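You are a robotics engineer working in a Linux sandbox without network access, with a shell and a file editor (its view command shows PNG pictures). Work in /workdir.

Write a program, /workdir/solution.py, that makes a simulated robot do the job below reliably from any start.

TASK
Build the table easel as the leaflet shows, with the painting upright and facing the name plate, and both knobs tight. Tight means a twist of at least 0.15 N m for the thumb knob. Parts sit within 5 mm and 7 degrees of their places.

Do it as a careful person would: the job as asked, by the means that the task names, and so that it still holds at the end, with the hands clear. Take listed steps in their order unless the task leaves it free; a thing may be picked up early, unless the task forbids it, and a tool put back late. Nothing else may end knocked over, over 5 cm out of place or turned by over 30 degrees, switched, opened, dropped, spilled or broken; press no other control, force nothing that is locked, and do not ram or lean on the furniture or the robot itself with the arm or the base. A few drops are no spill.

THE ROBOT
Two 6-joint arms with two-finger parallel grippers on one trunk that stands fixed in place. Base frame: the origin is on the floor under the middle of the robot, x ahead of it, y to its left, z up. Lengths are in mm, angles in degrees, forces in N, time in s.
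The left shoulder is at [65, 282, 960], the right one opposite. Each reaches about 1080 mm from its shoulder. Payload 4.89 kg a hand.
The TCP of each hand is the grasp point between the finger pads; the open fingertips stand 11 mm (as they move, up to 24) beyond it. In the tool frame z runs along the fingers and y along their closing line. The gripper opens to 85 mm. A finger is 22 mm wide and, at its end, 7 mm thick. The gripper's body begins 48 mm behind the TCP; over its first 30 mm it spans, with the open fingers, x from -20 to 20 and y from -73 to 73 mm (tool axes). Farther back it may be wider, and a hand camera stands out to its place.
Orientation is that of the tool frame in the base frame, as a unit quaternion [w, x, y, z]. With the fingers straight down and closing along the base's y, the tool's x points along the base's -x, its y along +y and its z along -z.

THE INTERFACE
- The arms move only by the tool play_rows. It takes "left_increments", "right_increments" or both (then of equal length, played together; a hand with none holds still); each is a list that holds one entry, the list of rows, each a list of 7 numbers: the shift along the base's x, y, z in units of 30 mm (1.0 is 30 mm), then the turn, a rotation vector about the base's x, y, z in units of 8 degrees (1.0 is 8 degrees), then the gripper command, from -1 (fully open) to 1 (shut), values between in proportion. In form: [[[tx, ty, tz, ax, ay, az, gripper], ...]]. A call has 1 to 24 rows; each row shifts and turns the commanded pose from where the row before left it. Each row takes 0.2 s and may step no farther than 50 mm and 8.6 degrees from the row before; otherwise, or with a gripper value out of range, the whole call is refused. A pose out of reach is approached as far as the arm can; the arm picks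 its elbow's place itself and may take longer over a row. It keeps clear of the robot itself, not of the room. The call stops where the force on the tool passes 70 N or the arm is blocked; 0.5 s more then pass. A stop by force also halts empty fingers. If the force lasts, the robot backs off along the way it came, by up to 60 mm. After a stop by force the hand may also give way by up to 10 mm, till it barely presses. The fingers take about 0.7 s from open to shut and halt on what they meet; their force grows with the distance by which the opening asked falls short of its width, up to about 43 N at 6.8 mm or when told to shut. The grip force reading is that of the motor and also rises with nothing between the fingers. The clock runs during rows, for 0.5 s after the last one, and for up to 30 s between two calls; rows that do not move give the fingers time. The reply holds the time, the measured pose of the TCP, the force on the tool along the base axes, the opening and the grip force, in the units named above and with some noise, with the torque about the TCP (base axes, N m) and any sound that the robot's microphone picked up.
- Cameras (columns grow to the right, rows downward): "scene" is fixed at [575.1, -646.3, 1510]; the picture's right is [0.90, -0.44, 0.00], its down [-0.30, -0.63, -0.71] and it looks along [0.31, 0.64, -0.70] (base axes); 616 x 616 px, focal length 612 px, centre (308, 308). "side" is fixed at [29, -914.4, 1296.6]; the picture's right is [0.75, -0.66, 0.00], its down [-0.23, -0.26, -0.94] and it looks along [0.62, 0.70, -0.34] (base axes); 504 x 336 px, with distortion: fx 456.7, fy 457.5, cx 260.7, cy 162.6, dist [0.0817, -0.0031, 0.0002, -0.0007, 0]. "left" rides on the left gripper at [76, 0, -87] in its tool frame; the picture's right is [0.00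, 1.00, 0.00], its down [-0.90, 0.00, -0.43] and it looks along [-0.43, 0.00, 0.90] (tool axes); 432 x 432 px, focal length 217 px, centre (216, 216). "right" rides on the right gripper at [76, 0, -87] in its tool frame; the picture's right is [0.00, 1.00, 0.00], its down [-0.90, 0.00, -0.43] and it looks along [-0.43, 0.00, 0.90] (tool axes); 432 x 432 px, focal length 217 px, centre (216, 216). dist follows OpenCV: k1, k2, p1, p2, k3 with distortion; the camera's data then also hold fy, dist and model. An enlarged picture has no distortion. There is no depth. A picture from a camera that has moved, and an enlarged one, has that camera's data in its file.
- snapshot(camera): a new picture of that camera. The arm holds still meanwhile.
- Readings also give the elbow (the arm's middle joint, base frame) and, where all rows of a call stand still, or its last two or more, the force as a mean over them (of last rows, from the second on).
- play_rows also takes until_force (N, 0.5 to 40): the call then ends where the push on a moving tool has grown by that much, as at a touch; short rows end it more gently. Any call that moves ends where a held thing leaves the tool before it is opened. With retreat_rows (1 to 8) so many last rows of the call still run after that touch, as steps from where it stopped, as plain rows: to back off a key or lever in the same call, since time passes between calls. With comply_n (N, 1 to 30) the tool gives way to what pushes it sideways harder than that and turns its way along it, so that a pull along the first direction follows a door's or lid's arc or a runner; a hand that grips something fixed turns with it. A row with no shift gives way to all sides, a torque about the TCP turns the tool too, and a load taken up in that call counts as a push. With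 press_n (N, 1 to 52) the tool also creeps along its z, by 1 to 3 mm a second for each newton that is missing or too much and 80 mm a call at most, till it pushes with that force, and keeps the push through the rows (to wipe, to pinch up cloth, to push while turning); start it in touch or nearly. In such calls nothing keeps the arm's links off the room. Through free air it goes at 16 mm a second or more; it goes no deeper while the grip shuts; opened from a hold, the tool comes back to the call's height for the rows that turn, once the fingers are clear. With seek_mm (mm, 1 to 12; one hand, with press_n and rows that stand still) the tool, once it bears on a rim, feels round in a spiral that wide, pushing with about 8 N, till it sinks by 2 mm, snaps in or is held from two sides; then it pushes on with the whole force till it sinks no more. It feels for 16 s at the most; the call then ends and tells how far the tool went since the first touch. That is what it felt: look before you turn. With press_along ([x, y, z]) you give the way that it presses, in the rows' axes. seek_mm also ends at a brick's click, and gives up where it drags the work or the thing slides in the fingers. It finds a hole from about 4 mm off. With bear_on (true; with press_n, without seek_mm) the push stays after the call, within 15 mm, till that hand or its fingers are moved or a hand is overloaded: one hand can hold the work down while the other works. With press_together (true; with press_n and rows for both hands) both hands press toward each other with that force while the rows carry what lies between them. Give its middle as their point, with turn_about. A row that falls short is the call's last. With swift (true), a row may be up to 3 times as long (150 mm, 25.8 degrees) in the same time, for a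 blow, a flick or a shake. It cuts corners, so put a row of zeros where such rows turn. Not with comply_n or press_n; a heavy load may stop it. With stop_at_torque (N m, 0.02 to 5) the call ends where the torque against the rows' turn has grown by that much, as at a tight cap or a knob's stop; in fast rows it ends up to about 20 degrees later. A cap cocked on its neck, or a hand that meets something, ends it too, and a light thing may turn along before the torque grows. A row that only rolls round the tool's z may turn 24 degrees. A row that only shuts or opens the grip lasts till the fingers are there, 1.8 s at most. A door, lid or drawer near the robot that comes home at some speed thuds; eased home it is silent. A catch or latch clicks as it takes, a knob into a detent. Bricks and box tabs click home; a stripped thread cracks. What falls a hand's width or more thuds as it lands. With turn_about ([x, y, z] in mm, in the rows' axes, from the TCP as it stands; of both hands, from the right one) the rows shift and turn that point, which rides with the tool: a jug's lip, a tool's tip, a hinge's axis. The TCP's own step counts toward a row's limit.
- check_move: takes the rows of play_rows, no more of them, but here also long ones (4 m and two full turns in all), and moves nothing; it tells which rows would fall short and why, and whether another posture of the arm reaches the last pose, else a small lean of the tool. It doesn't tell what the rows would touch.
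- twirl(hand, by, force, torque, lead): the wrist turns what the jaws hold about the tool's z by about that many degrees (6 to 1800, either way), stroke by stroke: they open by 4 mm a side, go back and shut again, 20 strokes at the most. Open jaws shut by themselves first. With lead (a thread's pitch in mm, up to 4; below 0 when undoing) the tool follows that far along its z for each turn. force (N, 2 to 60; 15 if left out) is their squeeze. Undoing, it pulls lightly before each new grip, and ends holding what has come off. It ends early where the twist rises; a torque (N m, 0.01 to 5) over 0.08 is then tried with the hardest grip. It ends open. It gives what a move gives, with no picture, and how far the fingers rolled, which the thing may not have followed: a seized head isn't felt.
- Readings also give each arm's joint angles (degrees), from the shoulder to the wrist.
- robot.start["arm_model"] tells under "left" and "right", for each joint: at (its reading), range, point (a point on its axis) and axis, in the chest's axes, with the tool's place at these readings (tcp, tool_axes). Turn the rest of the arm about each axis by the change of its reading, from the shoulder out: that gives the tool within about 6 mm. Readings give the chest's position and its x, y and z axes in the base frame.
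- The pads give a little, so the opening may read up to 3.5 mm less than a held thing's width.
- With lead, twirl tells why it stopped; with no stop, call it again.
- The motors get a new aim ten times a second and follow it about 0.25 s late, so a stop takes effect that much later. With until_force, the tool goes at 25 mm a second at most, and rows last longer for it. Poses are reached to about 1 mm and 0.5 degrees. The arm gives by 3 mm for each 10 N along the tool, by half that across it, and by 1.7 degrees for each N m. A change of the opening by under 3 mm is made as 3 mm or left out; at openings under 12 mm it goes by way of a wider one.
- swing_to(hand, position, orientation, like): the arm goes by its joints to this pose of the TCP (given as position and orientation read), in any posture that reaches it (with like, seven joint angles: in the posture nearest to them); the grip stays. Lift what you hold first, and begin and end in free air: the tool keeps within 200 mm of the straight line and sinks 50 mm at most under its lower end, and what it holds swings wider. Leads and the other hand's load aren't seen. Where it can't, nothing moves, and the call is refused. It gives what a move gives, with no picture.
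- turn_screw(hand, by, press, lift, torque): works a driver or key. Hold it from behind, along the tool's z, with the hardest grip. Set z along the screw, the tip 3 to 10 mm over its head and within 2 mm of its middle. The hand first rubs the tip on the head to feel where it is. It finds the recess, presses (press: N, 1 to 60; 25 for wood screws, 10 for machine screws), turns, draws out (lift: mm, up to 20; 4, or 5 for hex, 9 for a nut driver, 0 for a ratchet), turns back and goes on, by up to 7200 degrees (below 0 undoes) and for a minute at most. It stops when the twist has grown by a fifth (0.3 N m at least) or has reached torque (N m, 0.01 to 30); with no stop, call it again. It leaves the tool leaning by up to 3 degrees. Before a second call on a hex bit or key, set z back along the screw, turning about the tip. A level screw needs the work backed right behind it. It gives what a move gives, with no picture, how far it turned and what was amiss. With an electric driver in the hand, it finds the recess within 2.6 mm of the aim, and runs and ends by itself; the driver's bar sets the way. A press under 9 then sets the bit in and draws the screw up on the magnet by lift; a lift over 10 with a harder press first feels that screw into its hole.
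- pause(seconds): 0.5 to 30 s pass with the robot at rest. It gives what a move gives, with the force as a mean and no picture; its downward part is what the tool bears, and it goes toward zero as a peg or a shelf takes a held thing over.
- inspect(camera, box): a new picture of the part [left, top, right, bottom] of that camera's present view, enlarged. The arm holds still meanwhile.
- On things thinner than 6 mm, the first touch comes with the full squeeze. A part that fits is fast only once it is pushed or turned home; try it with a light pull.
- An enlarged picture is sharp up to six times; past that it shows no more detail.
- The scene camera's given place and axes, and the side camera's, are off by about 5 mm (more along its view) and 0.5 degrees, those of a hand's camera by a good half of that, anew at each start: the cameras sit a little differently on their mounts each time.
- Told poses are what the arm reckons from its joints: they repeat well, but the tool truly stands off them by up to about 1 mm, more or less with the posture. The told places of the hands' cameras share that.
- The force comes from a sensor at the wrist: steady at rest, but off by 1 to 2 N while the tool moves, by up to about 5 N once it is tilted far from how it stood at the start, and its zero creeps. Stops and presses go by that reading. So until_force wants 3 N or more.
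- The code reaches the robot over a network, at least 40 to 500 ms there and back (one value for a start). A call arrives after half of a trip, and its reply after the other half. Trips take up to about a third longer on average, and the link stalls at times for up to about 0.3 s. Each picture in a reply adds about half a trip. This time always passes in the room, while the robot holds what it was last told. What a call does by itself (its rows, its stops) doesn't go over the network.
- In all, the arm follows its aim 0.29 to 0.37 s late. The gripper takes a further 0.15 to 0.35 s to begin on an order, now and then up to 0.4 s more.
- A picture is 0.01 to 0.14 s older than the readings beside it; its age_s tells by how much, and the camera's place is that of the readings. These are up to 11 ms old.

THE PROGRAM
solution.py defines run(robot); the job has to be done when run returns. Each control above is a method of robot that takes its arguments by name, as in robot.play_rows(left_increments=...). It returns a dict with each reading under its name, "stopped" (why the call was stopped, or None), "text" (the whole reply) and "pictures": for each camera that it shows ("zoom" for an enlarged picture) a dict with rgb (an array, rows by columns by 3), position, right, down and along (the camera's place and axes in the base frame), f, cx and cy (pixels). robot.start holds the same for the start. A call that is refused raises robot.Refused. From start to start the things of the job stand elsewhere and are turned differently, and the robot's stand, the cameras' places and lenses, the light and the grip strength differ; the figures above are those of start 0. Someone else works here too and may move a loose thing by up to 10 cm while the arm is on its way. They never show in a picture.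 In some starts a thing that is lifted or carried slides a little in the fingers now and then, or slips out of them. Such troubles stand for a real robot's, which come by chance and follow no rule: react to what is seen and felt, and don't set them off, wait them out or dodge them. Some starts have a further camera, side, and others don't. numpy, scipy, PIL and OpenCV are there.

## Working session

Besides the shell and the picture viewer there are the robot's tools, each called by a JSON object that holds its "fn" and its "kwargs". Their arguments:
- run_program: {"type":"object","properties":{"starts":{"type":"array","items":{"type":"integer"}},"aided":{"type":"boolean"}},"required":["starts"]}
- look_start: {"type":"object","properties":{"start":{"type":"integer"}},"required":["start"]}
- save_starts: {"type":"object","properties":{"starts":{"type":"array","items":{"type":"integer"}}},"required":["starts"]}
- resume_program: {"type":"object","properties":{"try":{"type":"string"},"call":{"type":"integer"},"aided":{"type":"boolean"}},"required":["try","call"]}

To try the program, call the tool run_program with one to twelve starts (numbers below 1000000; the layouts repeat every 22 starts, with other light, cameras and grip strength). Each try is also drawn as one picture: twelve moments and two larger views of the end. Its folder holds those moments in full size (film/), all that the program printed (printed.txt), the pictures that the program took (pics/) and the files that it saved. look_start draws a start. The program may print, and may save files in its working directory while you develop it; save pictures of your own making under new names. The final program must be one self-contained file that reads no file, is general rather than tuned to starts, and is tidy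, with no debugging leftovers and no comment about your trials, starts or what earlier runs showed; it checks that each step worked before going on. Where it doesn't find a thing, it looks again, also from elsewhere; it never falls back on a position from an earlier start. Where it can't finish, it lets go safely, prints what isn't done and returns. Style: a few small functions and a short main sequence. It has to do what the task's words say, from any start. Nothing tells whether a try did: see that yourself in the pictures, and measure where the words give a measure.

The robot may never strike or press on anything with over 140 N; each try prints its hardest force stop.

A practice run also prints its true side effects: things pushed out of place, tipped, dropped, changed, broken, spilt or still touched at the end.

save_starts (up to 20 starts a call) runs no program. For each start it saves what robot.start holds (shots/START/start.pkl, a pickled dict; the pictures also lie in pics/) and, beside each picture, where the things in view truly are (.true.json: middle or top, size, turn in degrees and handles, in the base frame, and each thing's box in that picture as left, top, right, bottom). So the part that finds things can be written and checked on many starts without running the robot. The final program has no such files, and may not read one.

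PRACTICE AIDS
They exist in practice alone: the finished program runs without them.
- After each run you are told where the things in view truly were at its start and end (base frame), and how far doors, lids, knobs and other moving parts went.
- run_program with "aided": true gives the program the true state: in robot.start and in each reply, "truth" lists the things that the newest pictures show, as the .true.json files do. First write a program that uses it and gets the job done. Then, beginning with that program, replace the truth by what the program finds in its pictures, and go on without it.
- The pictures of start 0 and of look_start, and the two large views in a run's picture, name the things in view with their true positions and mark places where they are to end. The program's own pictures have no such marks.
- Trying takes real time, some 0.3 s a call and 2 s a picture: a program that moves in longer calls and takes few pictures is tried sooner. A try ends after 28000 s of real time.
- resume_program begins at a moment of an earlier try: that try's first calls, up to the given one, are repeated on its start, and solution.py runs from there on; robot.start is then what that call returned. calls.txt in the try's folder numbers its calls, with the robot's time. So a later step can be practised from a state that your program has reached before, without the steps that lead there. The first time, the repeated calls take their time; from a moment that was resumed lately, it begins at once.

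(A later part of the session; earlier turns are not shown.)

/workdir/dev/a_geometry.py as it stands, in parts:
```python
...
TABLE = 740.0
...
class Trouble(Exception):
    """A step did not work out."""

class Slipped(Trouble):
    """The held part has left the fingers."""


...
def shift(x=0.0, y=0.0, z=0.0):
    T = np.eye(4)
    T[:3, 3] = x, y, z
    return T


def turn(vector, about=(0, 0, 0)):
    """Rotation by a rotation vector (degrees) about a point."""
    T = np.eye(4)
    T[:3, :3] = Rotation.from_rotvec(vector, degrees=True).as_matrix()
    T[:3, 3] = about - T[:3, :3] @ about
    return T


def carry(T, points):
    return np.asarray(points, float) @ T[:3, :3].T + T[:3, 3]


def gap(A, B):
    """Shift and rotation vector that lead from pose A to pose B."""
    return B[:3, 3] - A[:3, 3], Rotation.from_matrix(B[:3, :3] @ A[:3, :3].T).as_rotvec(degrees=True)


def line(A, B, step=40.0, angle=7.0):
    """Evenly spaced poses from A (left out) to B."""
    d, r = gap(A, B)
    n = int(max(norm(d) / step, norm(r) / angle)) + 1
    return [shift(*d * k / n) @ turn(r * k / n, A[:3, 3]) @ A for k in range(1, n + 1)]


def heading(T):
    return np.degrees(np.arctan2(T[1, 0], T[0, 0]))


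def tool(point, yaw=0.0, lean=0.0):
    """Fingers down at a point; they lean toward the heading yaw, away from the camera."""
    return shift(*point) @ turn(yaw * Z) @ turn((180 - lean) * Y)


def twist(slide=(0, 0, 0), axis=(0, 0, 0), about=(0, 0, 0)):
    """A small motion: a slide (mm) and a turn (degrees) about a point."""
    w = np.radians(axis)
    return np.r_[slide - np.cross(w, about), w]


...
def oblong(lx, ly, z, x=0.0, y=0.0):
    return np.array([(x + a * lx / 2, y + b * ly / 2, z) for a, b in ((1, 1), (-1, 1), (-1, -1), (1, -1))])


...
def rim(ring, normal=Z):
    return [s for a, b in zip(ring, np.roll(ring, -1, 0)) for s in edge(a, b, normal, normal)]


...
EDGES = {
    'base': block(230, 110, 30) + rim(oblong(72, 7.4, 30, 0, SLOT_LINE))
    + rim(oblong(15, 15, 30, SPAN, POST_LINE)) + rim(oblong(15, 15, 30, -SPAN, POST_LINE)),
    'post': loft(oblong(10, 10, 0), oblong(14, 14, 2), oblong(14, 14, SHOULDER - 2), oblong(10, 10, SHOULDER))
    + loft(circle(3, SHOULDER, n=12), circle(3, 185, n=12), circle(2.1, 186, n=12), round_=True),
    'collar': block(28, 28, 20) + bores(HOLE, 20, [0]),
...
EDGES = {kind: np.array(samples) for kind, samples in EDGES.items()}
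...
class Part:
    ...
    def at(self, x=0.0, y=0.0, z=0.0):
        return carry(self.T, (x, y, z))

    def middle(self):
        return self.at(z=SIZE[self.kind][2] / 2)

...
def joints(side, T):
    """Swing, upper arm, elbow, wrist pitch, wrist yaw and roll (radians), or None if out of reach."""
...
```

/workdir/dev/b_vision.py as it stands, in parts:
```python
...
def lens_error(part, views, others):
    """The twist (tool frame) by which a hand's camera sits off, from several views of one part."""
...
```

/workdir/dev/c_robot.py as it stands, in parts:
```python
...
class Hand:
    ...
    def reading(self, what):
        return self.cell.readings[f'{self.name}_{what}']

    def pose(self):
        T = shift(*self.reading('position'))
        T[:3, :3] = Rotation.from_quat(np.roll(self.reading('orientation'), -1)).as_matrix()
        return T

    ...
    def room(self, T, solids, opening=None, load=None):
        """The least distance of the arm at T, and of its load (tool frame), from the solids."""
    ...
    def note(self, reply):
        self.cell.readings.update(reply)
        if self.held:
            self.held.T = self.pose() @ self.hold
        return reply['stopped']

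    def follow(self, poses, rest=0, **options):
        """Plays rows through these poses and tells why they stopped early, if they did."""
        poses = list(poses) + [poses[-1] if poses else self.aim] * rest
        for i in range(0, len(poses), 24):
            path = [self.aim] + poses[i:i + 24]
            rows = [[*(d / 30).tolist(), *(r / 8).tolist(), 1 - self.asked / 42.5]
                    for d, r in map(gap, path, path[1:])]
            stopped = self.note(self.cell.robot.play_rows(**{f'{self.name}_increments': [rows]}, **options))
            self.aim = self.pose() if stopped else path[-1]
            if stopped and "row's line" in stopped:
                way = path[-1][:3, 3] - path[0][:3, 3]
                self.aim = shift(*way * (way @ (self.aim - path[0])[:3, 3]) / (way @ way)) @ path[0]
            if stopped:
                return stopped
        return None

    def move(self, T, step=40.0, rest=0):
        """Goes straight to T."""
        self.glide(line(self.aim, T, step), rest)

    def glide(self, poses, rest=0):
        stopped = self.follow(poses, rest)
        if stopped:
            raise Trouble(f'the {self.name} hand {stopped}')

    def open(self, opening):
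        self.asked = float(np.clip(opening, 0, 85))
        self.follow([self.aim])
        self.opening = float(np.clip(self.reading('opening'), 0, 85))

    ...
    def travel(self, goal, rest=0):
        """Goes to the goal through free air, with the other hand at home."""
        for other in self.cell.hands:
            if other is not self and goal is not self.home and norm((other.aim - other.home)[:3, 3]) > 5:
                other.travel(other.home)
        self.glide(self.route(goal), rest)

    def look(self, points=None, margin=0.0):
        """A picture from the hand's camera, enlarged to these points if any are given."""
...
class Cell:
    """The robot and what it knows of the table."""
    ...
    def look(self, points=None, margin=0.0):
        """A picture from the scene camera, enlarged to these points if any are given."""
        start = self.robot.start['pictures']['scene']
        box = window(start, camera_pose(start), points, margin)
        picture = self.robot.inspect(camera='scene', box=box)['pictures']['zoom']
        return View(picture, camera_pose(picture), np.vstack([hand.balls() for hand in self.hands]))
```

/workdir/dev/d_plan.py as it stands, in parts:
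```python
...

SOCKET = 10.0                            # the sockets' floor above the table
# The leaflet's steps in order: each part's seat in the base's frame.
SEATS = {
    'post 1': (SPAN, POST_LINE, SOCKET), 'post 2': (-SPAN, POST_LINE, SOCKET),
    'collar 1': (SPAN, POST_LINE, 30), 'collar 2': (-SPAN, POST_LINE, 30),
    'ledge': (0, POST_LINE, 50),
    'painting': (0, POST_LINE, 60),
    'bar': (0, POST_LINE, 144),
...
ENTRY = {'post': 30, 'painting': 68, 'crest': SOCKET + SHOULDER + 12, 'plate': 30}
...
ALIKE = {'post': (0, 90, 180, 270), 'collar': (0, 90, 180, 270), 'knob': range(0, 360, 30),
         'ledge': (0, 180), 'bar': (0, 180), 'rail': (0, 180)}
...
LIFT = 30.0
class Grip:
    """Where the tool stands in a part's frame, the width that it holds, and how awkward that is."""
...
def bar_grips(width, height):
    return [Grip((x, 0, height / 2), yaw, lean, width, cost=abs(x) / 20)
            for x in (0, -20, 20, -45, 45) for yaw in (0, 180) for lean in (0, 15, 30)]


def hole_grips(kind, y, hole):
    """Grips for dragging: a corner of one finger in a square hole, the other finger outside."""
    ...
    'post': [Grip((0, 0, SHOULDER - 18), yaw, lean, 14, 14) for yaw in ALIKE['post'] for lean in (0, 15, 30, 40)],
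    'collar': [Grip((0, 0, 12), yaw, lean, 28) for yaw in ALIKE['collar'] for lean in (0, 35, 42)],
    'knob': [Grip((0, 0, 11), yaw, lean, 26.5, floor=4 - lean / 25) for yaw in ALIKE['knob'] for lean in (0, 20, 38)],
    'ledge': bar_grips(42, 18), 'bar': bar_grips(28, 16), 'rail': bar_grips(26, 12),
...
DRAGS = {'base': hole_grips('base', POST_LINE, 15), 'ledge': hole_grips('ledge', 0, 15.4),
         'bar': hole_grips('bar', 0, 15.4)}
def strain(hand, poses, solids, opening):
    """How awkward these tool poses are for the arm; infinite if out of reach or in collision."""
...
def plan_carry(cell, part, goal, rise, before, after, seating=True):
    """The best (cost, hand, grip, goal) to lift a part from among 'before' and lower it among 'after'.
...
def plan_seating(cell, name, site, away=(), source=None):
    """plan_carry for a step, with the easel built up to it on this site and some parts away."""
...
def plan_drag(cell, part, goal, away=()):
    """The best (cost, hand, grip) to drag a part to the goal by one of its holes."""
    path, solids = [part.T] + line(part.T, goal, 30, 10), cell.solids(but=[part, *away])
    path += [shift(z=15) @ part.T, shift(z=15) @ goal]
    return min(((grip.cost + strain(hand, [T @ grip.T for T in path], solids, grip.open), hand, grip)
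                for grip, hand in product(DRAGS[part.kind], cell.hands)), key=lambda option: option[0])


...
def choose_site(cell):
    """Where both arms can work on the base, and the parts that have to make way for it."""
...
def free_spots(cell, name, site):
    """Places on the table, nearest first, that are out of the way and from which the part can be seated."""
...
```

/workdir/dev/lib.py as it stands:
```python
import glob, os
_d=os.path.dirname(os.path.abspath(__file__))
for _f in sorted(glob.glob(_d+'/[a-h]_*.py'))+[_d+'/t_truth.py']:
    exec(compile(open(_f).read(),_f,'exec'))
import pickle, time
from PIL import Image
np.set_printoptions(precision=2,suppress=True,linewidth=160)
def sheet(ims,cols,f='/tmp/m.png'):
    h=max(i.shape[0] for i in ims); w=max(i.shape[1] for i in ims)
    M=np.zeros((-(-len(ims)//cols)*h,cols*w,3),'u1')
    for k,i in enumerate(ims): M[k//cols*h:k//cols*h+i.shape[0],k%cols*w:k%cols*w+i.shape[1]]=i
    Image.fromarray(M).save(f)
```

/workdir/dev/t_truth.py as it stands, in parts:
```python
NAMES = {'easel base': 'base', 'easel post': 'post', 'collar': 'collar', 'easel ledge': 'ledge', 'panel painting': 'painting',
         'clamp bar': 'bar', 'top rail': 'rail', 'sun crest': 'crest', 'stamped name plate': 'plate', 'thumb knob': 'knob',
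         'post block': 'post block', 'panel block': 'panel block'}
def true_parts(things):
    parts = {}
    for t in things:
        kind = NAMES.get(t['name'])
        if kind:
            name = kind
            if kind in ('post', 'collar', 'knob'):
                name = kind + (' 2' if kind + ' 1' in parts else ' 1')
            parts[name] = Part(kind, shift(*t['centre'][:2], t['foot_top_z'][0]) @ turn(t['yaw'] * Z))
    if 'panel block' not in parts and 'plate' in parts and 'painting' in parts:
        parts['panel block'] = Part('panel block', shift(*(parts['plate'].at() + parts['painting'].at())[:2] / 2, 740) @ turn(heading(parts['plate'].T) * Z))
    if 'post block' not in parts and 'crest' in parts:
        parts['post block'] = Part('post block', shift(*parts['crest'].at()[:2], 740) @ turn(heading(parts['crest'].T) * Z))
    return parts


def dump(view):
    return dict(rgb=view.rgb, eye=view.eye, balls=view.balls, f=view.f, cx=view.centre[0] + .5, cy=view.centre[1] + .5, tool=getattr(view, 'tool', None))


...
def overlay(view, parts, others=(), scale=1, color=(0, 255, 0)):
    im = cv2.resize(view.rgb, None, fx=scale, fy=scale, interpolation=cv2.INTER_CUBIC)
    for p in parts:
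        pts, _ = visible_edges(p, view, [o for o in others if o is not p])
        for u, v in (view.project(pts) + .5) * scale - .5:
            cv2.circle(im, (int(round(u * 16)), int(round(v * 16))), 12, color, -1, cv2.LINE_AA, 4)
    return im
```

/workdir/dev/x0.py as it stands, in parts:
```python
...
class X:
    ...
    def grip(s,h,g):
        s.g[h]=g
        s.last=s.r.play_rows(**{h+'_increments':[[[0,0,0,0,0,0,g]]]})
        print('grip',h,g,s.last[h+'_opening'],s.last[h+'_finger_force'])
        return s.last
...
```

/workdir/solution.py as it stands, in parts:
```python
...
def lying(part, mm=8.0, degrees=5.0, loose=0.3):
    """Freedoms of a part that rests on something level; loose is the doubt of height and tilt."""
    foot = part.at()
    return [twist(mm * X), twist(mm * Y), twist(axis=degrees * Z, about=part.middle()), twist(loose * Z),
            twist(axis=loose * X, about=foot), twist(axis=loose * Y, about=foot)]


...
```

View /workdir/start0/pics/000_scene.png

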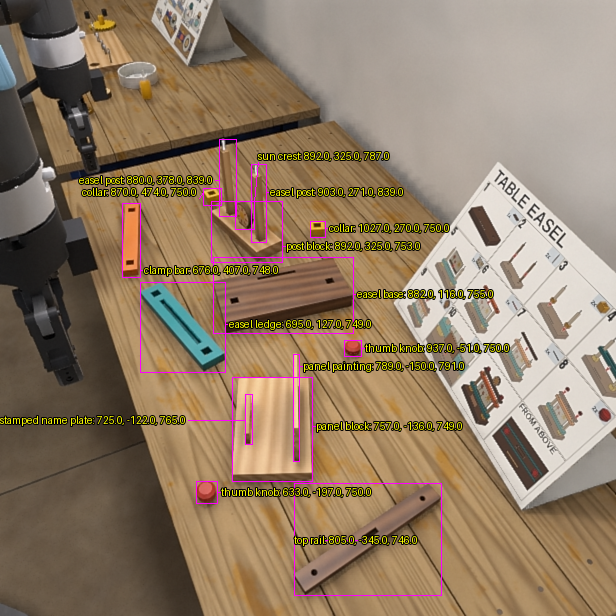

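```bash
cd /workdir/dev; cat > f_job.py <<'EOF'


# ---------------------------------------------------------------- looking closely

def aimed(hand, target, yaw, lean, distance):
    """The tool pose that has the target at this distance before the camera, clear of the fingers."""
    T = tool((0, 0, 0), yaw, lean)
    eye = T @ hand.lens
    ray = eye[:3, 2] - 0.25 * eye[:3, 1]
    return shift(*target - eye[:3, 3] - distance * ray / norm(ray)) @ T


def calibration_poses(hand, part):
    """How good a set of views of this part the hand can take, and their poses."""
    solids, found = hand.cell.solids(), {}
    for yaw, lean in product(range(-100, 101, 20), (-15, 5, 25)):
        T = aimed(hand, part.middle(), yaw, lean, 250)
        if hand.room(T, solids) > 20:
            found[yaw, lean] = T
    if len(found) < 4:
        return 0, []
    low, high = min(found)[0], max(found)[0]
    wishes = ((low, 5), ((low + high) / 2, 25), ((low + high) / 2, -15), (high, 5))
    chosen = [min(found, key=lambda key: norm(np.subtract(key, wish))) for wish in wishes]
    return min(high - low, 160), [found[key] for key in dict.fromkeys(chosen)]


def calibrate(hand):
    """Finds how the hand's camera truly sits, from views all round one large part."""
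    cell = hand.cell
    options = [(*calibration_poses(hand, cell.parts[name]), cell.parts[name])
               for name in ('base', 'ledge', 'bar', 'rail', 'panel block')]
    for _, poses, part in sorted(options, key=lambda option: -option[0]):
        views, others, lens = [], cell.others(part), hand.lens
        for T in poses:
            hand.travel(T, rest=3)
            views.append(hand.look(part.points(), 18))
        for _ in range(3):
            d, r = lens_error(part, views, others)
            lens = shift(*d) @ turn(r, lens[:3, 3]) @ lens
            for view in views:
                view.eye = view.tool @ lens
        fit(part, views, others, lying(part, 2, 1))
        if views and min(fit(part, [view], others, lying(part, 0.05, 0.02, 0.02)) for view in views) > 0.4:
            hand.lens = lens
            return
    raise Trouble(f'the {hand.name} camera could not be calibrated')


def standoff(hand, T):
    """A free pose a little short of T, from which the camera sees what lies there."""
    solids = hand.cell.solids()
    poses = [shift(z=up) @ T @ shift(z=-back) for back, up in ((55, 30), (30, 50), (75, 15), (0, 75), (25, 30))]
    return next((pose for pose in poses if hand.room(pose, solids, hand.asked) > 6), shift(z=LIFT) @ T)


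def locate(hand, part, mm=10.0, degrees=6.0):
    """Refits a part from where the hand stands, and tells whether it is there."""
    before, view = part.T, hand.look(part.points(), mm + 5)
    if fit(part, [view], hand.cell.others(part), lying(part, mm, degrees)) > 0.45:
        return True
    part.T = before
    return False


def check_hold(hand):
    """Refits the held part, which may have slid or swung between the pads."""
    part = hand.held
    view = hand.look(part.points(), 10)
    (x, y, z), pads = view.tool[:3, :3].T, carry(view.tool, (0, 0, 12))
    part.T = view.tool @ hand.hold
    freedoms = [twist(5 * x), twist(5 * z), twist(axis=6 * y, about=pads),
                twist(0.3 * y), twist(axis=0.5 * x, about=pads), twist(axis=0.5 * z, about=pads)]
    if fit(part, [view], hand.cell.others(part), freedoms) > 0.4:
        hand.hold = inv(view.tool) @ part.T
    part.T = view.tool @ hand.hold


# ---------------------------------------------------------------- handling

def take(hand, part, grip):
    """Shuts the fingers on a part after a close look at it."""
    hand.asked = grip.open
    hand.travel(standoff(hand, part.T @ grip.T), rest=2)
    hand.opening = grip.open
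    if not locate(hand, part):
        raise Lost(f'the {part.kind} is not where it was')
    goal = part.T @ grip.T
    hand.move(shift(z=24) @ goal, rest=1)
    hand.follow(line(hand.aim, goal, 5), until_force=8)
    short = hand.pose()[2, 3] - goal[2, 3]
    if short < 2.5:
        hand.open(0)
    if short >= 2.5 or abs(hand.opening - grip.width + 1) > 3.5:
        let_go(hand, grip.open)
        raise Lost(f'the fingers missed the {part.kind}')


def let_go(hand, opening, rise=LIFT):
    hand.held = None
    hand.open(opening)
    hand.move(shift(z=rise) @ hand.aim, 20)


def pick(hand, part, grip):
    take(hand, part, grip)
    hand.held, hand.hold = part, inv(grip.T)
    hand.move(shift(z=LIFT) @ hand.aim, 10)


def drag(cell, part, goal):
    """Slides a part that is too wide or too far to lift; it is held by one of its holes."""
    for _ in range(4):
        _, hand, grip = plan_drag(cell, part, goal)
        if hand is None:
            raise Trouble(f'the {part.kind} cannot be drawn nearer')
        take(hand, part, grip)
        hold = inv(part.T) @ hand.aim
        hand.glide([T @ hold for T in line(part.T, goal, 12, 3)], rest=1)
        part.T = goal
        let_go(hand, grip.open, 15)
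        hand.travel(standoff(hand, goal @ grip.T), rest=2)
        if not locate(hand, part, 20, 12):
            raise Lost(f'the {part.kind} did not follow the hand')
        d, r = gap(part.T, goal)
        if norm(d) < 12 and norm(r) < 6:
            return


def relocate(cell, name, site):
    """Moves a flat part to a free place from which it can be seated."""
    part = cell.parts[name]
    solids = cell.solids(but=[part])
    for _, spot in zip(range(40), free_spots(cell, name, site)):
        _, hand, grip, _ = plan_carry(cell, part, spot, LIFT, solids, solids, seating=False)
        if hand:
            pick(hand, part, grip)
            hand.travel(shift(z=LIFT) @ spot @ grip.T, rest=1)
            check_hold(hand)
            hand.move(shift(z=8) @ spot @ inv(hand.hold))
            hand.follow(line(hand.aim, shift(z=-12) @ hand.aim, 3), until_force=5)
            part.T = spot
            let_go(hand, grip.open)
            return
    raise Trouble(f'the {name} is out of reach')


# ---------------------------------------------------------------- seating

def built(cell, name):
    """The parts that are seated before this one."""
    return [cell.parts[n] for n in list(SEATS)[:list(SEATS).index(name)]]


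def bearers(name):
    """The parts whose tops lead this one to its seat."""
    kind, _, number = name.partition(' ')
    return {'collar': [f'post {number}'], 'knob': [f'post {number}'], 'painting': ['ledge'], 'crest': ['rail'],
            'post': [], 'plate': []}.get(kind, ['post 1', 'post 2'])


def sight_easel(hand, name):
    """Refits the base with all that stands on it, then the parts that the next one goes onto."""
    cell, base = hand.cell, hand.cell.parts['base']
    before = base.T
    if locate(hand, base, 6, 3):
        for part in built(cell, name):
            part.T = base.T @ inv(before) @ part.T
    for part in (cell.parts[n] for n in bearers(name)):
        before, foot = part.T, part.at()
        if part.kind == 'post':
            view = hand.look(carry(part.T, oblong(14, 14, 150)).tolist() + [part.at(z=186)], 14)
            freedoms = [twist(axis=1.2 * X, about=foot), twist(axis=1.2 * Y, about=foot),
                        twist(axis=2 * Z, about=foot), twist(0.5 * X), twist(0.5 * Y), twist(0.3 * Z)]
        else:
            view, freedoms = hand.look(part.points(), 8), lying(part, 3, 1.5)
        if fit(part, [view], cell.others(part), freedoms) < 0.4:
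            part.T = before


def seat_and_mouth(cell, name):
    """Poses of a part in its seat and where it begins to enter."""
    kind, leads = cell.parts[name].kind, [cell.parts[n] for n in bearers(name)]
    seat = cell.parts['base'].T @ shift(*SEATS[name])
    rise = ENTRY[kind] - SEATS[name][2]
    if not leads:
        return seat, shift(z=rise) @ seat
    if leads[0].kind != 'post':
        seat = shift(*leads[0].at()[:2], seat[2, 3]) @ turn(heading(leads[0].T) * Z)
        seat = seat @ turn(180 * Z) if seat[:3, 0] @ cell.parts['base'].T[:3, 0] < 0 else seat
        return seat, shift(z=rise) @ seat
    poses = []
    for height in (SEATS[name][2] - SOCKET + 8, 175):
        points = np.array([post.at(z=height) for post in leads])
        along = points[0] - points[1] if len(leads) == 2 else seat[:3, 0]
        poses.append(shift(*points.mean(0)[:2], seat[2, 3]) @ turn(np.degrees(np.arctan2(along[1], along[0])) * Z))
    return poses[0], shift(z=rise) @ poses[1]


def hover(hand, name, yaw):
    """Brings the held part beside its place, so that the camera sees both, and refits them."""
    cell = hand.cell
    T = shift(z=22) @ seat_and_mouth(cell, name)[1] @ turn(yaw * Z) @ inv(hand.hold)
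    aside = {'ledge': 55, 'bar': 45, 'rail': 45, 'collar': 30, 'knob': 30}.get(hand.held.kind, 18)
    solids, load = cell.solids(but=[hand.held]), carry(hand.hold, EDGES[hand.held.kind][::4, :3])
    poses = [T @ shift(y=y) for y in (aside, -aside, 0)]
    hand.travel(max(poses, key=lambda pose: min(8, hand.room(pose, solids, load=load))), rest=2)
    check_hold(hand)
    sight_easel(hand, name)


PECKS = [(0, 0), (0, 1), (0, -1), (1, 0), (-1, 0), (1, 1), (-1, -1), (1, -1), (-1, 1)]


def lower(hand, name, yaw):
    """Lowers the held part into its seat; tries round about where it stands on a rim."""
    part = hand.held
    seat, mouth = (T @ turn(yaw * Z) for T in seat_and_mouth(hand.cell, name))
    back = inv(hand.hold)
    hand.move(shift(z=16) @ mouth @ back)
    for dx, dy in PECKS:
        nudge = shift(*mouth[:3, :3] @ (1.2 * dx, 1.0 * dy, 0))
        hand.move(nudge @ shift(z=4) @ mouth @ back, rest=2)
        hand.follow(line(hand.aim, nudge @ shift(z=-8) @ seat @ back, 4), until_force=8)
        above = part.T[2, 3] - seat[2, 3]
        print(name, 'stands', round(above, 1), 'above its seat')
        if above < 3 or part.kind == 'knob':
            return True
        hand.move(nudge @ shift(z=4) @ mouth @ back, 10)
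    return False


def tighten(hand):
    for _ in range(4):
        reply = hand.cell.robot.twirl(hand=hand.name, by=1800, force=20, torque=0.22, lead=1.0)
        hand.note(reply)
        hand.aim = hand.pose()
        print(reply['text'])
        if 'twist' in reply['text']:
            break
    hand.held = None


def install(cell, name):
    part, site = cell.parts[name], cell.parts['base'].T
    _, hand, grip, goal = plan_seating(cell, name, site)
    if hand is None:
        relocate(cell, name, site)
        _, hand, grip, goal = plan_seating(cell, name, site)
    yaw = heading(inv(site) @ goal)
    print(name, hand.name, 'lean', grip.lean, 'yaw', round(yaw))
    pick(hand, part, grip)
    hover(hand, name, yaw)
    if not lower(hand, name, yaw):
        raise Trouble(f'the {name} does not go in')
    rise = ENTRY[part.kind] + TABLE - part.T[2, 3] + 22
    if part.kind == 'knob':
        tighten(hand)
    let_go(hand, min(grip.width + 8, 85), rise)
    hand.travel(standoff(hand, goal @ grip.T), rest=1)
    locate(hand, part, 3, 3)
EOF
python - <<'EOF'
import re
s=open('a_geometry.py').read()
s=s.replace('''class Slipped(Trouble):
    """The held part has left the fingers."""
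''','''class Lost(Trouble):
    """A part is not where it was thought to be."""
''')
open('a_geometry.py','w').write(s)
s=open('c_robot.py').read()
s=s.replace('''            if stopped:
                return stopped
        return None
''','''            if self.held and self.reading('opening') < self.opening - 3.5:
                kind, self.held = self.held.kind, None
                raise Lost(f'the {kind} slipped out of the fingers')
            if stopped:
                return stopped
        return None
''')
open('c_robot.py','w').write(s)
s=open('d_plan.py').read()
s=s.replace('''    return min(((grip.cost + strain(hand, [T @ grip.T for T in path], solids, grip.open), hand, grip)
                for grip, hand in product(DRAGS[part.kind], cell.hands)), key=lambda option: option[0])
''','''    options = [(grip.cost + strain(hand, [T @ grip.T for T in path], solids, grip.open), hand, grip)
               for grip, hand in product(DRAGS[part.kind], cell.hands)]
    return min([(np.inf, None, None)] + options, key=lambda option: option[0])
''')
open('d_plan.py','w').write(s)
EOF
cat > t_log.py <<'EOF'


import pickle, time as _time
np.set_printoptions(precision=2, suppress=True, linewidth=170)
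DEV = dict(truth={}, n=0, cell=None, depth=0, fits=[], calls=0)


def _true_of(part):
    best = None
    for t in DEV['truth'].values():
        if NAMES.get(t['name']) == part.kind:
            d = norm(np.array(t['centre']) - part.middle())
            if best is None or d < best[0]:
                best = (d, t)
    return best and best[1]


class Spy:
    def __init__(self, robot):
        self._r, self.start, self.Refused = robot, robot.start, robot.Refused
        self._note(robot.start)

    def _note(self, reply):
        if reply.get('truth'):
            DEV['truth'] = dict(enumerate(reply['truth']))

    def __getattr__(self, name):
        def call(**kw):
            reply = getattr(self._r, name)(**kw)
            DEV['calls'] += 1
            self._note(reply)
            if reply.get('stopped'):
                h = 'left' if 'left_increments' in kw or kw.get('hand') == 'left' else 'right'
                print('      [%d] stop:' % DEV['calls'], reply['stopped'][:70], 'F', reply.get(h + '_force'), 'M', reply.get(h + '_moment'), 'op', reply.get(h + '_opening'))
            if 'sound' in reply.get('text', '').lower() or 'thud' in reply.get('text', ''):
                print('      [%d] heard:' % DEV['calls'], [l for l in reply['text'].splitlines() if 'sound' in l.lower() or 'thud' in l])
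            return reply
        return call


_fit = fit


def fit(part, views, others, freedoms):
    before = part.T
    q = _fit(part, views, others, freedoms)
    import sys
    caller = sys._getframe(1).f_code.co_name
    if caller in ('locate', 'check_hold', 'sight_easel', 'verify', 'refit'):
        d, r = gap(before, part.T)
        t = _true_of(part)
        err = (part.middle() - t['centre']) if t else None
        DEV['n'] += 1
        print('    fit#%d [%d] t=%.0f %s %s q=%.2f moved' % (DEV['n'], DEV['calls'], DEV['cell'].readings.get('time_s', 0), caller, part.kind, q), d, r, 'err', err, t and 'yaw %.1f/%s z%s' % (heading(part.T), t['yaw'], t['foot_top_z']))
        im = overlay(views[0], [part], others, 2 if views[0].rgb.shape[0] < 500 else 1)
        cv2.imwrite('f%03d_%s.jpg' % (DEV['n'], part.kind.replace(' ', '')), im[:, :, ::-1])
        DEV['fits'].append(dict(n=DEV['n'], caller=caller, kind=part.kind, before=before, after=part.T, q=q, views=[dump(v) for v in views],
                                others=[(o.kind, o.T) for o in others], freedoms=np.array(freedoms), truth=t))
    return q


def save_state(cell, tag):
    state = dict(parts={n: (p.kind, p.T) for n, p in cell.parts.items()}, table=cell.table, calls=DEV['calls'],
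                 hands=[dict(aim=h.aim, lens=h.lens, mount=h.mount, opening=h.opening, asked=h.asked, picture={k: v for k, v in h.picture.items()}) for h in cell.hands])
    pickle.dump(state, open('state_%s.pkl' % tag.replace(' ', ''), 'wb'))
    print('== state', tag, 'call', DEV['calls'], 't', cell.readings.get('time_s'))
EOF
cat > t_job.py <<'EOF'


def run(robot):
    robot = Spy(robot)
    cell = DEV['cell'] = Cell(robot)
    cell.parts = true_parts(robot.start['truth'])
    cell.table = np.array([[585, -520], [1000, 540]])
    try:
        for hand in cell.hands:
            hand.travel(hand.home)
        for hand in cell.hands:
            calibrate(hand)
            print(hand.name, 'lens', gap(hand.mount, hand.lens))
        site, away = choose_site(cell)
        for name, part in cell.parts.items():
            if part in away:
                relocate(cell, name, site)
        if site is not cell.parts['base'].T:
            drag(cell, cell.parts['base'], site)
        save_state(cell, 'site')
        for name in SEATS:
            install(cell, name)
            save_state(cell, name)
    except Trouble as e:
        print('TROUBLE', e)
    finally:
        pickle.dump(DEV['fits'], open('fits.pkl', 'wb'))
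EOF
cat > build.sh <<'EOF'
#!/bin/bash
cd /workdir/dev; cat [a-h]_*.py "$@" > ../solution.py; python -m py_compile ../solution.py && wc -l ../solution.py
EOF
chmod +x build.sh; ./build.sh t_truth.py t_log.py t_job.py
```

```text
1150 ../solution.py
```

{"fn": "run_program", "kwargs": {"starts": [0], "aided": true}}

```text
start 0: the program ran to its end; ended at 162 s after 90 calls; force stops 0; side effects: none; picture: runs/008_start0/film.png
truly, at the start (base frame, mm): easel base middle [882.0, 116.0, 755.0], turned 172.0 degrees; easel post middle [880.0, 378.0, 839.0], turned -78.0 degrees; collar middle [870.0, 474.0, 750.0], turned -88.0 degrees; easel post middle [903.0, 271.0, 839.0], turned -78.0 degrees; collar middle [1027.0, 270.0, 750.0], turned 158.0 degrees; easel ledge middle [695.0, 127.0, 749.0], turned -77.0 degrees; panel painting middle [789.0, -150.0, 791.0], turned -114.0 degrees; clamp bar middle [676.0, 407.0, 748.0], turned 75.0 degrees; top rail middle [805.0, -345.0, 746.0], turned 9.0 degrees; sun crest middle [892.0, 325.0, 787.0], turned -78.0 degrees; stamped name plate middle [725.0, -122.0, 765.0], turned -114.0 degrees; thumb knob middle [937.0, -51.0, 750.0], turned -79.0 degrees; thumb knob middle [633.0, -197.0, 750.0], turned -1.0 degrees; post block middle [892.0, 325.0, 753.0], turned -78.0 degrees; panel block middle [757.0, -136.0, 749.0], turned -114.0 degrees
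truly, at the end (base frame, mm): easel base middle [720.0, 101.0, 755.0], turned 126.0 degrees; easel post middle [661.0, 168.0, 839.0], turned -143.0 degrees; collar middle [662.0, 169.0, 780.0], turned -143.0 degrees; easel post middle [766.0, 26.0, 839.0], turned -143.0 degrees; collar middle [1027.0, 270.0, 750.0], turned 158.0 degrees; easel ledge middle [775.0, 349.0, 749.0], turned -90.0 degrees; panel painting middle [789.0, -150.0, 791.0], turned -114.0 degrees; clamp bar middle [676.0, 407.0, 748.0], turned 75.0 degrees; top rail middle [805.0, -345.0, 746.0], turned 9.0 degrees; sun crest middle [892.0, 325.0, 787.0], turned -78.0 degrees; stamped name plate middle [725.0, -122.0, 765.0], turned -114.0 degrees; thumb knob middle [937.0, -51.0, 750.0], turned -79.0 degrees; thumb knob middle [633.0, -197.0, 750.0], turned -1.0 degrees; post block middle [892.0, 325.0, 753.0], turned -78.0 degrees; panel block middle [757.0, -136.0, 749.0], turned -114.0 degrees
.04 -0.18] err [0.01 0.21 0.04] yaw -78.2/-78.0 z[746.0, 932.0]
    fit#6 [48] t=99 check_hold post q=0.81 moved [0.16 0.03 1.11] [-0.33 -0.2  -0.05] err [-0.78  0.83  0.7 ] yaw -143.3/-143.0 z[792.0, 978.0]
    fit#7 [49] t=99 locate base q=0.85 moved [-0.2  -0.56 -0.08] [-0.08 -0.03 -0.25] err [-0.74 -0.93 -0.05] yaw 126.5/127.0 z[740.0, 770.0]
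      [52] stop: stopped in row 9 (left hand): the force on the tool changed by as much F [-0.4, 0.1, 1.4] M [-0.01, 0.0, 0.03] op 14.0
post 1 stands -2.7 above its seat
    fit#8 [56] t=108 locate post q=0.78 moved [-0.46 -0.43  0.01] [-0.09  0.12  0.33] err [-0.97  0.11  0.97] yaw -143.0/-143.0 z[746.0, 932.0]
== state post 1 call 56 t 108.1
post 2 left lean 0 yaw 90
    fit#9 [58] t=111 locate post q=0.69 moved [0.59 0.21 0.1 ] [0.   0.24 1.02] err [0.98 0.21 0.1 ] yaw -77.0/-78.0 z[746.0, 932.0]
    fit#10 [64] t=121 check_hold post q=0.78 moved [-0.03  0.36  0.89] [-0.25 -0.16 -0.01] err [-0.88 -0.29  1.11] yaw -143.5/-143.0 z[792.0, 978.0]
    fit#11 [65] t=121 locate base q=0.93 moved [-0.27  0.58 -0.18] [ 0.01 -0.04  0.05] err [-1.03 -0.35 -0.23] yaw 126.5/127.0 z[740.0, 770.0]
      [68] stop: stopped in row 9 (left hand): the force on the tool changed by as much F [-0.4, 0.2, 1.5] M [0.06, -0.05, 0.01] op 14.0
post 2 stands -3.4 above its seat
    fit#12 [72] t=130 locate post q=0.79 moved [-0.02 -0.35  0.07] [ 0.05  0.19 -0.13] err [-0.75 -0.2   0.8 ] yaw -143.5/-143.0 z[746.0, 932.0]
== state post 2 call 72 t 129.7
collar 1 left lean 35 yaw 90
    fit#13 [74] t=134 locate collar q=0.91 moved [ 0.21 -0.09 -0.04] [ 0.01 -0.06 -0.36] err [ 0.2  -0.09 -0.04] yaw -88.4/-88.0 z[740.0, 760.0]
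    fit#14 [80] t=143 check_hold collar q=0.67 moved [ 1.37 -1.67 -0.02] [-0.64 -0.4   0.11] err [ 0.52 -2.39 -0.87] yaw -143.3/-143.0 z[957.0, 978.0]
    fit#15 [81] t=143 locate base q=0.87 moved [ 0.46 -0.48 -0.19] [-0.01 -0.08  0.15] err [-0.59 -0.83 -0.42] yaw 126.7/127.0 z[740.0, 770.0]
    fit#16 [82] t=143 sight_easel post q=0.51 moved [0.37 0.1  0.06] [ 1.07  0.55 -0.41] err [ 0.03 -1.64  0.52] yaw -143.2/-143.0 z[746.0, 932.0]
      [86] stop: stopped in row 21 (left hand): the force on the tool changed by as muc F [-1.3, -1.1, 2.2] M [0.01, -0.16, 0.14] op 28.1
collar 1 stands 0.4 above its seat
    fit#17 [90] t=162 locate collar q=0.86 moved [-1.58  1.1   0.01] [-0.02 -0.03 -0.2 ] err [-0.31 -0.32 -0.43] yaw -143.6/-143.0 z[770.0, 790.0]
== state collar 1 call 90 t 162.0
TROUBLE the collar 2 is out of reach
```

```bash
cd /workdir/runs/008_start0; head -20 printed.txt; cat calls.txt | cut -c1-220 | sed -n 1,60p; ls
```

```text
left lens (array([ 4.57, -1.5 , -3.06]), array([-0.25,  0.34,  0.19]))
right lens (array([-1.22,  1.67,  2.02]), array([0.23, 0.02, 0.16]))
    fit#1 [20] t=53 locate ledge q=0.99 moved [-0.7   0.11  0.09] [-0.25 -0.04 -0.61] err [-0.7   0.15  0.09] yaw -77.6/-77.0 z[740.0, 758.0]
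    fit#2 [26] t=62 check_hold ledge q=0.98 moved [0.18 0.19 0.57] [ 0.25  0.01 -0.18] err [-0.77  0.98  0.49] yaw -90.1/-90.0 z[769.0, 789.0]
      [28] stop: stopped in row 5 (left hand): the force on the tool changed by as much F [-0.2, 0.6, 0.6] M [-0.19, -0.06, 0.04] op 42.1
    fit#3 [32] t=72 locate base q=0.99 moved [-1.63  0.56  0.06] [-0.05 -0.    0.02] err [-0.69  0.03 -0.59] yaw 171.7/172.0 z[740.0, 770.0]
    fit#4 [40] t=85 locate base q=0.95 moved [-0.52  0.59  0.03] [-0.09 -0.06  0.03] err [-0.53 -0.39  0.03] yaw 126.7/127.0 z[740.0, 770.0]
== state site call 40 t 85.1
post 1 left lean 0 yaw 90
    fit#5 [42] t=89 locate post q=0.74 moved [-0.07  0.15  0.04] [-0.04  0.04 -0.18] err [0.01 0.21 0.04] yaw -78.2/-78.0 z[746.0, 932.0]
    fit#6 [48] t=99 check_hold post q=0.81 moved [0.16 0.03 1.11] [-0.33 -0.2  -0.05] err [-0.78  0.83  0.7 ] yaw -143.3/-143.0 z[792.0, 978.0]
    fit#7 [49] t=99 locate base q=0.85 moved [-0.2  -0.56 -0.08] [-0.08 -0.03 -0.25] err [-0.74 -0.93 -0.05] yaw 126.5/127.0 z[740.0, 770.0]
      [52] stop: stopped in row 9 (left hand): the force on the tool changed by as much F [-0.4, 0.1, 1.4] M [-0.01, 0.0, 0.03] op 14.0
post 1 stands -2.7 above its seat
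    fit#8 [56] t=108 locate post q=0.78 moved [-0.46 -0.43  0.01] [-0.09  0.12  0.33] err [-0.97  0.11  0.97] yaw -143.0/-143.0 z[746.0, 932.0]
== state post 1 call 56 t 108.1
post 2 left lean 0 yaw 90
    fit#9 [58] t=111 locate post q=0.69 moved [0.59 0.21 0.1 ] [0.   0.24 1.02] err [0.98 0.21 0.1 ] yaw -77.0/-78.0 z[746.0, 932.0]
    fit#10 [64] t=121 check_hold post q=0.78 moved [-0.03  0.36  0.89] [-0.25 -0.16 -0.01] err [-0.88 -0.29  1.11] yaw -143.5/-143.0 z[792.0, 978.0]
    fit#11 [65] t=121 locate base q=0.93 moved [-0.27  0.58 -0.18] [ 0.01 -0.04  0.05] err [-1.03 -0.35 -0.23] yaw 126.5/127.0 z[740.0, 770.0]
1 2.0 s play_rows
2 4.1 s play_rows
3 8.5 s play_rows
4 8.6 s inspect
5 13.0 s play_rows
6 13.0 s inspect
7 15.0 s play_rows
8 15.0 s inspect
9 19.1 s play_rows
10 19.1 s inspect
11 24.7 s play_rows
12 29.7 s play_rows
13 29.8 s inspect
14 33.8 s play_rows
15 33.8 s inspect
16 38.0 s play_rows
17 38.0 s inspect
18 49.5 s play_rows
19 53.1 s play_rows
20 53.1 s inspect
21 54.5 s play_rows
22 56.2 s play_rows
23 58.2 s play_rows
24 59.6 s play_rows
25 62.0 s play_rows
26 62.0 s inspect
27 63.0 s play_rows
28 64.8 s play_rows
29 66.1 s play_rows
30 67.2 s play_rows
31 72.3 s play_rows
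32 72.4 s inspect
33 73.8 s play_rows
34 75.5 s play_rows
35 77.4 s play_rows
36 81.4 s play_rows
37 82.7 s play_rows
38 83.6 s play_rows
39 85.1 s play_rows
40 85.2 s inspect
41 88.9 s play_rows
42 88.9 s inspect
43 90.3 s play_rows
44 92.0 s play_rows
45 93.5 s play_rows
46 95.0 s play_rows
47 99.0 s play_rows
48 99.0 s inspect
49 99.2 s inspect
50 100.2 s play_rows
51 101.5 s play_rows
52 104.1 s play_rows
53 105.4 s play_rows
54 106.7 s play_rows
55 108.1 s play_rows
56 108.1 s inspect
57 111.2 s play_rows
58 111.2 s inspect
59 112.6 s play_rows
60 114.3 s play_rows
calls.txt
f001_ledge.jpg
f002_ledge.jpg
f003_base.jpg
f004_base.jpg
f005_post.jpg
f006_post.jpg
f007_base.jpg
f008_post.jpg
f009_post.jpg
f010_post.jpg
f011_base.jpg
f012_post.jpg
f013_collar.jpg
f014_collar.jpg
f015_base.jpg
f016_post.jpg
f017_collar.jpg
film
film.png
fits.pkl
pics
printed.txt
solution.py
state_collar1.pkl
state_post1.pkl
state_post2.pkl
state_site.pkl
```

View /workdir/runs/008_start0/film.png

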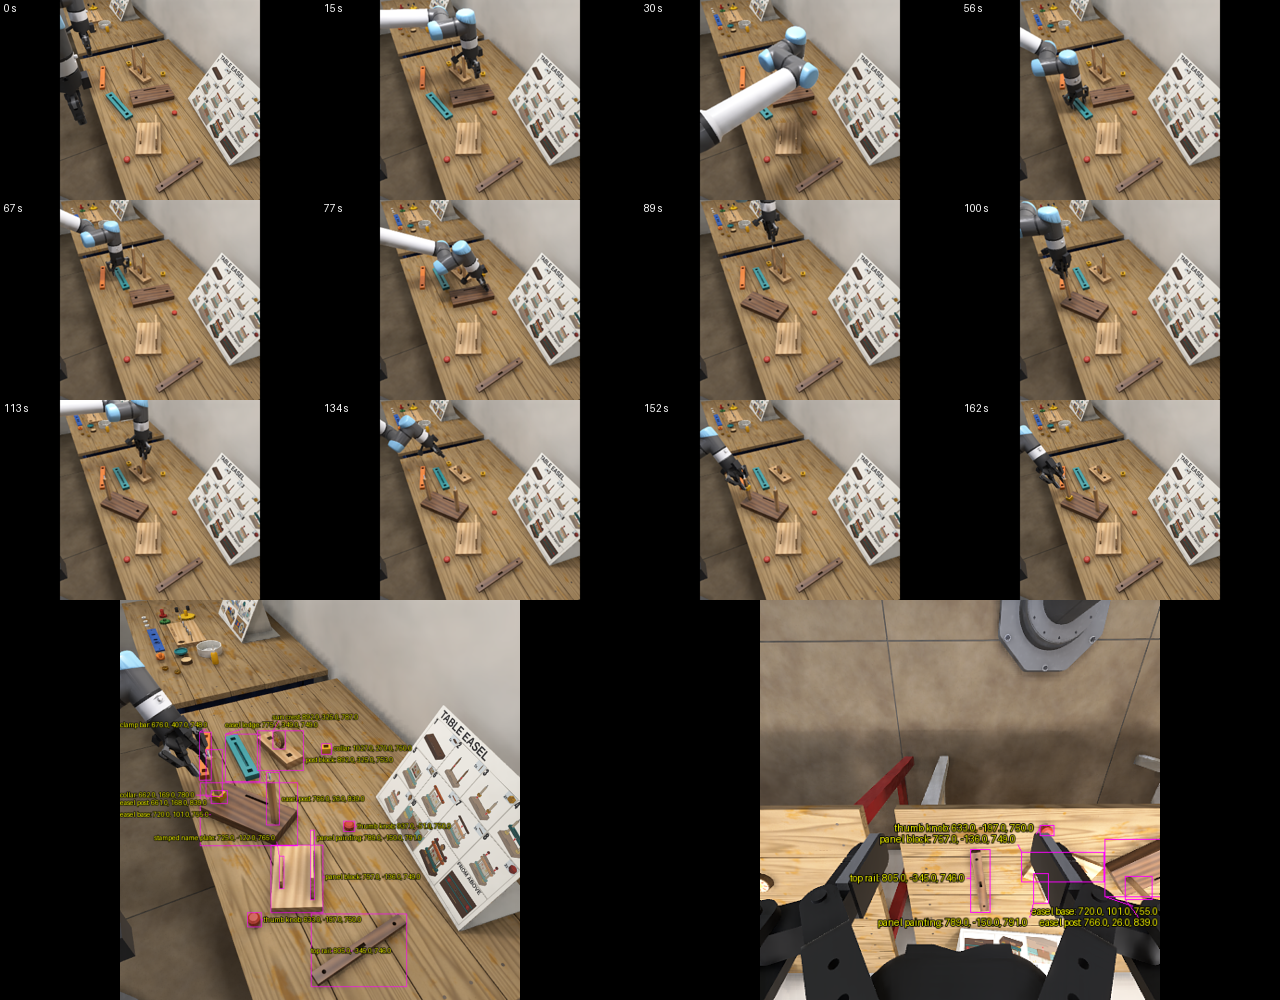

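```bash
cd /workdir/dev; python - <<'EOF'
import pickle
s=pickle.load(open('../shots/0/start.pkl','rb'))
for side in ('left','right'):
    m=s['arm_model'][side]
    print(side, m if not isinstance(m,dict) else {k:v for k,v in m.items()})
EOF
cat >> lib.py <<'EOF'
class _R: pass
def load_state(f):
    st=pickle.load(open(f,'rb')); r=_R(); r.start=pickle.load(open(_d+'/../shots/0/start.pkl','rb'))
    cell=Cell(r); restore(cell,st); return cell
EOF
cat >> t_truth.py <<'EOF'


def restore(cell, st):
    cell.parts = {n: Part(k, T) for n, (k, T) in st['parts'].items()}
    cell.table = st['table']
    for h, d in zip(cell.hands, st['hands']):
        for k, v in d.items():
            setattr(h, k, v)
EOF
python - <<'EOF'
from lib import *
cell=load_state('../runs/008_start0/state_collar1.pkl')
p=cell.parts['collar 2']; h=cell.hands[0]
sol=cell.solids(but=[p])
for yaw in (0,90,180,270):
  for lean in (-50,-42,-35,-20,0,20,35,42,50):
    g=Grip((0,0,12),yaw,lean,28); T=p.T@g.T
    q=joints(1,T)
    if q is not None: print(yaw,lean,np.degrees(q),h.room(T,sol,46))
EOF
```

```text
left {'at': [-2.06, 12.88, 0.0, 95.88, 108.82, 89.92, -2.02], 'range': [[-170.0, 170.0], [-95.0, 112.0], [0.0, 0.0], [2.0, 164.0], [-66.0, 273.0], [-170.0, 170.0], [-175.0, 175.0]], 'point': [[60.0, 420.0, 0.0], [65.0, 282.1, 0.0], [65.0, 282.1, 0.0], [154.9, 416.4, 414.3], [525.9, 429.7, 288.2], [530.4, 302.8, 288.2], [630.5, 306.3, 188.3]], 'axis': [[0.0, 0.0, -1.0], [-0.0359, 0.9994, 0.0], [0.0, 0.0, 0.0], [-0.0359, 0.9994, 0.0], [0.0359, -0.9994, 0.0], [0.9994, 0.0359, 0.001], [-0.001, 0.0013, 1.0]], 'slides': [False, False, False, False, False, False, False], 'tcp': [630.6, 306.1, 46.3], 'tool_axes': [[-1.0, -0.0006, -0.001], [-0.0006, 1.0, -0.0013], [0.001, -0.0013, -1.0]]}
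right {'at': [13.24, 4.5, 0.0, 95.86, 100.38, 90.07, 13.27], 'range': [[-170.0, 170.0], [-95.0, 112.0], [0.0, 0.0], [2.0, 164.0], [-66.0, 273.0], [-170.0, 170.0], [-175.0, 175.0]], 'point': [[60.0, -420.0, 0.0], [28.4, -285.7, 0.0], [28.4, -285.7, 0.0], [90.9, -405.6, 423.7], [466.2, -317.2, 353.2], [437.1, -193.6, 353.2], [534.5, -170.8, 253.3]], 'axis': [[0.0, 0.0, 1.0], [-0.2291, 0.9734, 0.0], [0.0, 0.0, 0.0], [-0.2291, 0.9734, 0.0], [0.2291, -0.9734, 0.0], [-0.9734, -0.2291, -0.0005], [0.0008, -0.0011, -1.0]], 'slides': [False, False, False, False, False, False, False], 'tcp': [534.7, -171.0, 111.2], 'tool_axes': [[-1.0, 0.0005, -0.0008], [0.0005, 1.0, -0.0011], [0.0008, -0.0011, -1.0]]}
0 -50 [   4.38   70.77   58.99   46.87  -19.9  -162.32] -16.80090779731404
0 -42 [   3.53   69.41   55.55   39.09  -16.76 -160.46] 1.7292764189898033
0 -35 [   2.76   69.43   50.55   32.45  -13.9  -159.31] 9.578093109659585
0 -20 [   1.08   74.74   31.1    18.51   -7.7  -158.18] 9.454934698197599
180 20 [ 1.08 74.74 31.1  18.51 -7.7  21.82] 9.454934698197599
180 35 [  2.76  69.43  50.55  32.45 -13.9   20.69] -12.972638459975428
180 42 [  3.53  69.41  55.55  39.09 -16.76  19.54] -16.696123893490835
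180 50 [  4.38  70.77  58.99  46.87 -19.9   17.68] -15.308461926976747
```

```bash
cd /workdir/dev; python - <<'EOF'
s=open('d_plan.py').read()
s=s.replace("SOCKET = 10.0 ","SOCKET = 6.0  ")
s=s.replace("for yaw in (0, 180) for lean in (0, 15, 30)]\n\n\ndef hole","for yaw in (0, 180) for lean in (0, 15, 30, -15, -30)]\n\n\ndef hole")
s=s.replace("for yaw in ALIKE['collar'] for lean in (0, 35, 42)]","for yaw in ALIKE['collar'] for lean in (0, 20, 35, 42, -35, -42)]")
s=s.replace("for yaw in ALIKE['knob'] for lean in (0, 20, 38)]","for yaw in ALIKE['knob'] for lean in (0, 20, 38, -35)]")
s=s.replace("floor=4 - lean / 25","floor=4 - abs(lean) / 25")
open('d_plan.py','w').write(s)
s=open('t_log.py').read()
s=s.replace("calls=DEV['calls'],\n","calls=DEV['calls'], start={k: v for k, v in cell.robot.start.items()},\n")
open('t_log.py','w').write(s)
EOF
cat > t_resume.py <<'EOF'


def run(robot):
    st = pickle.load(open('/workdir/runs/' + RESUME, 'rb'))
    robot = Spy(robot)
    DEV['calls'] = st['calls']
    robot.start = st.get('start') or pickle.load(open('/workdir/shots/0/start.pkl', 'rb'))
    cell = DEV['cell'] = Cell(robot)
    restore(cell, st)
    cell.readings.update(robot.pause(seconds=0.5))
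    try:
        job(cell)
    except Trouble as e:
        print('TROUBLE', e)
    finally:
        pickle.dump(DEV['fits'], open('fits.pkl', 'wb'))
EOF
cat > t_x.py <<'EOF'

RESUME = '008_start0/state_collar1.pkl'
def job(cell):
    for name in list(SEATS)[3:]:
        install(cell, name)
        save_state(cell, name)
EOF
./build.sh t_truth.py t_log.py t_resume.py t_x.py
```

```text
1153 ../solution.py
```

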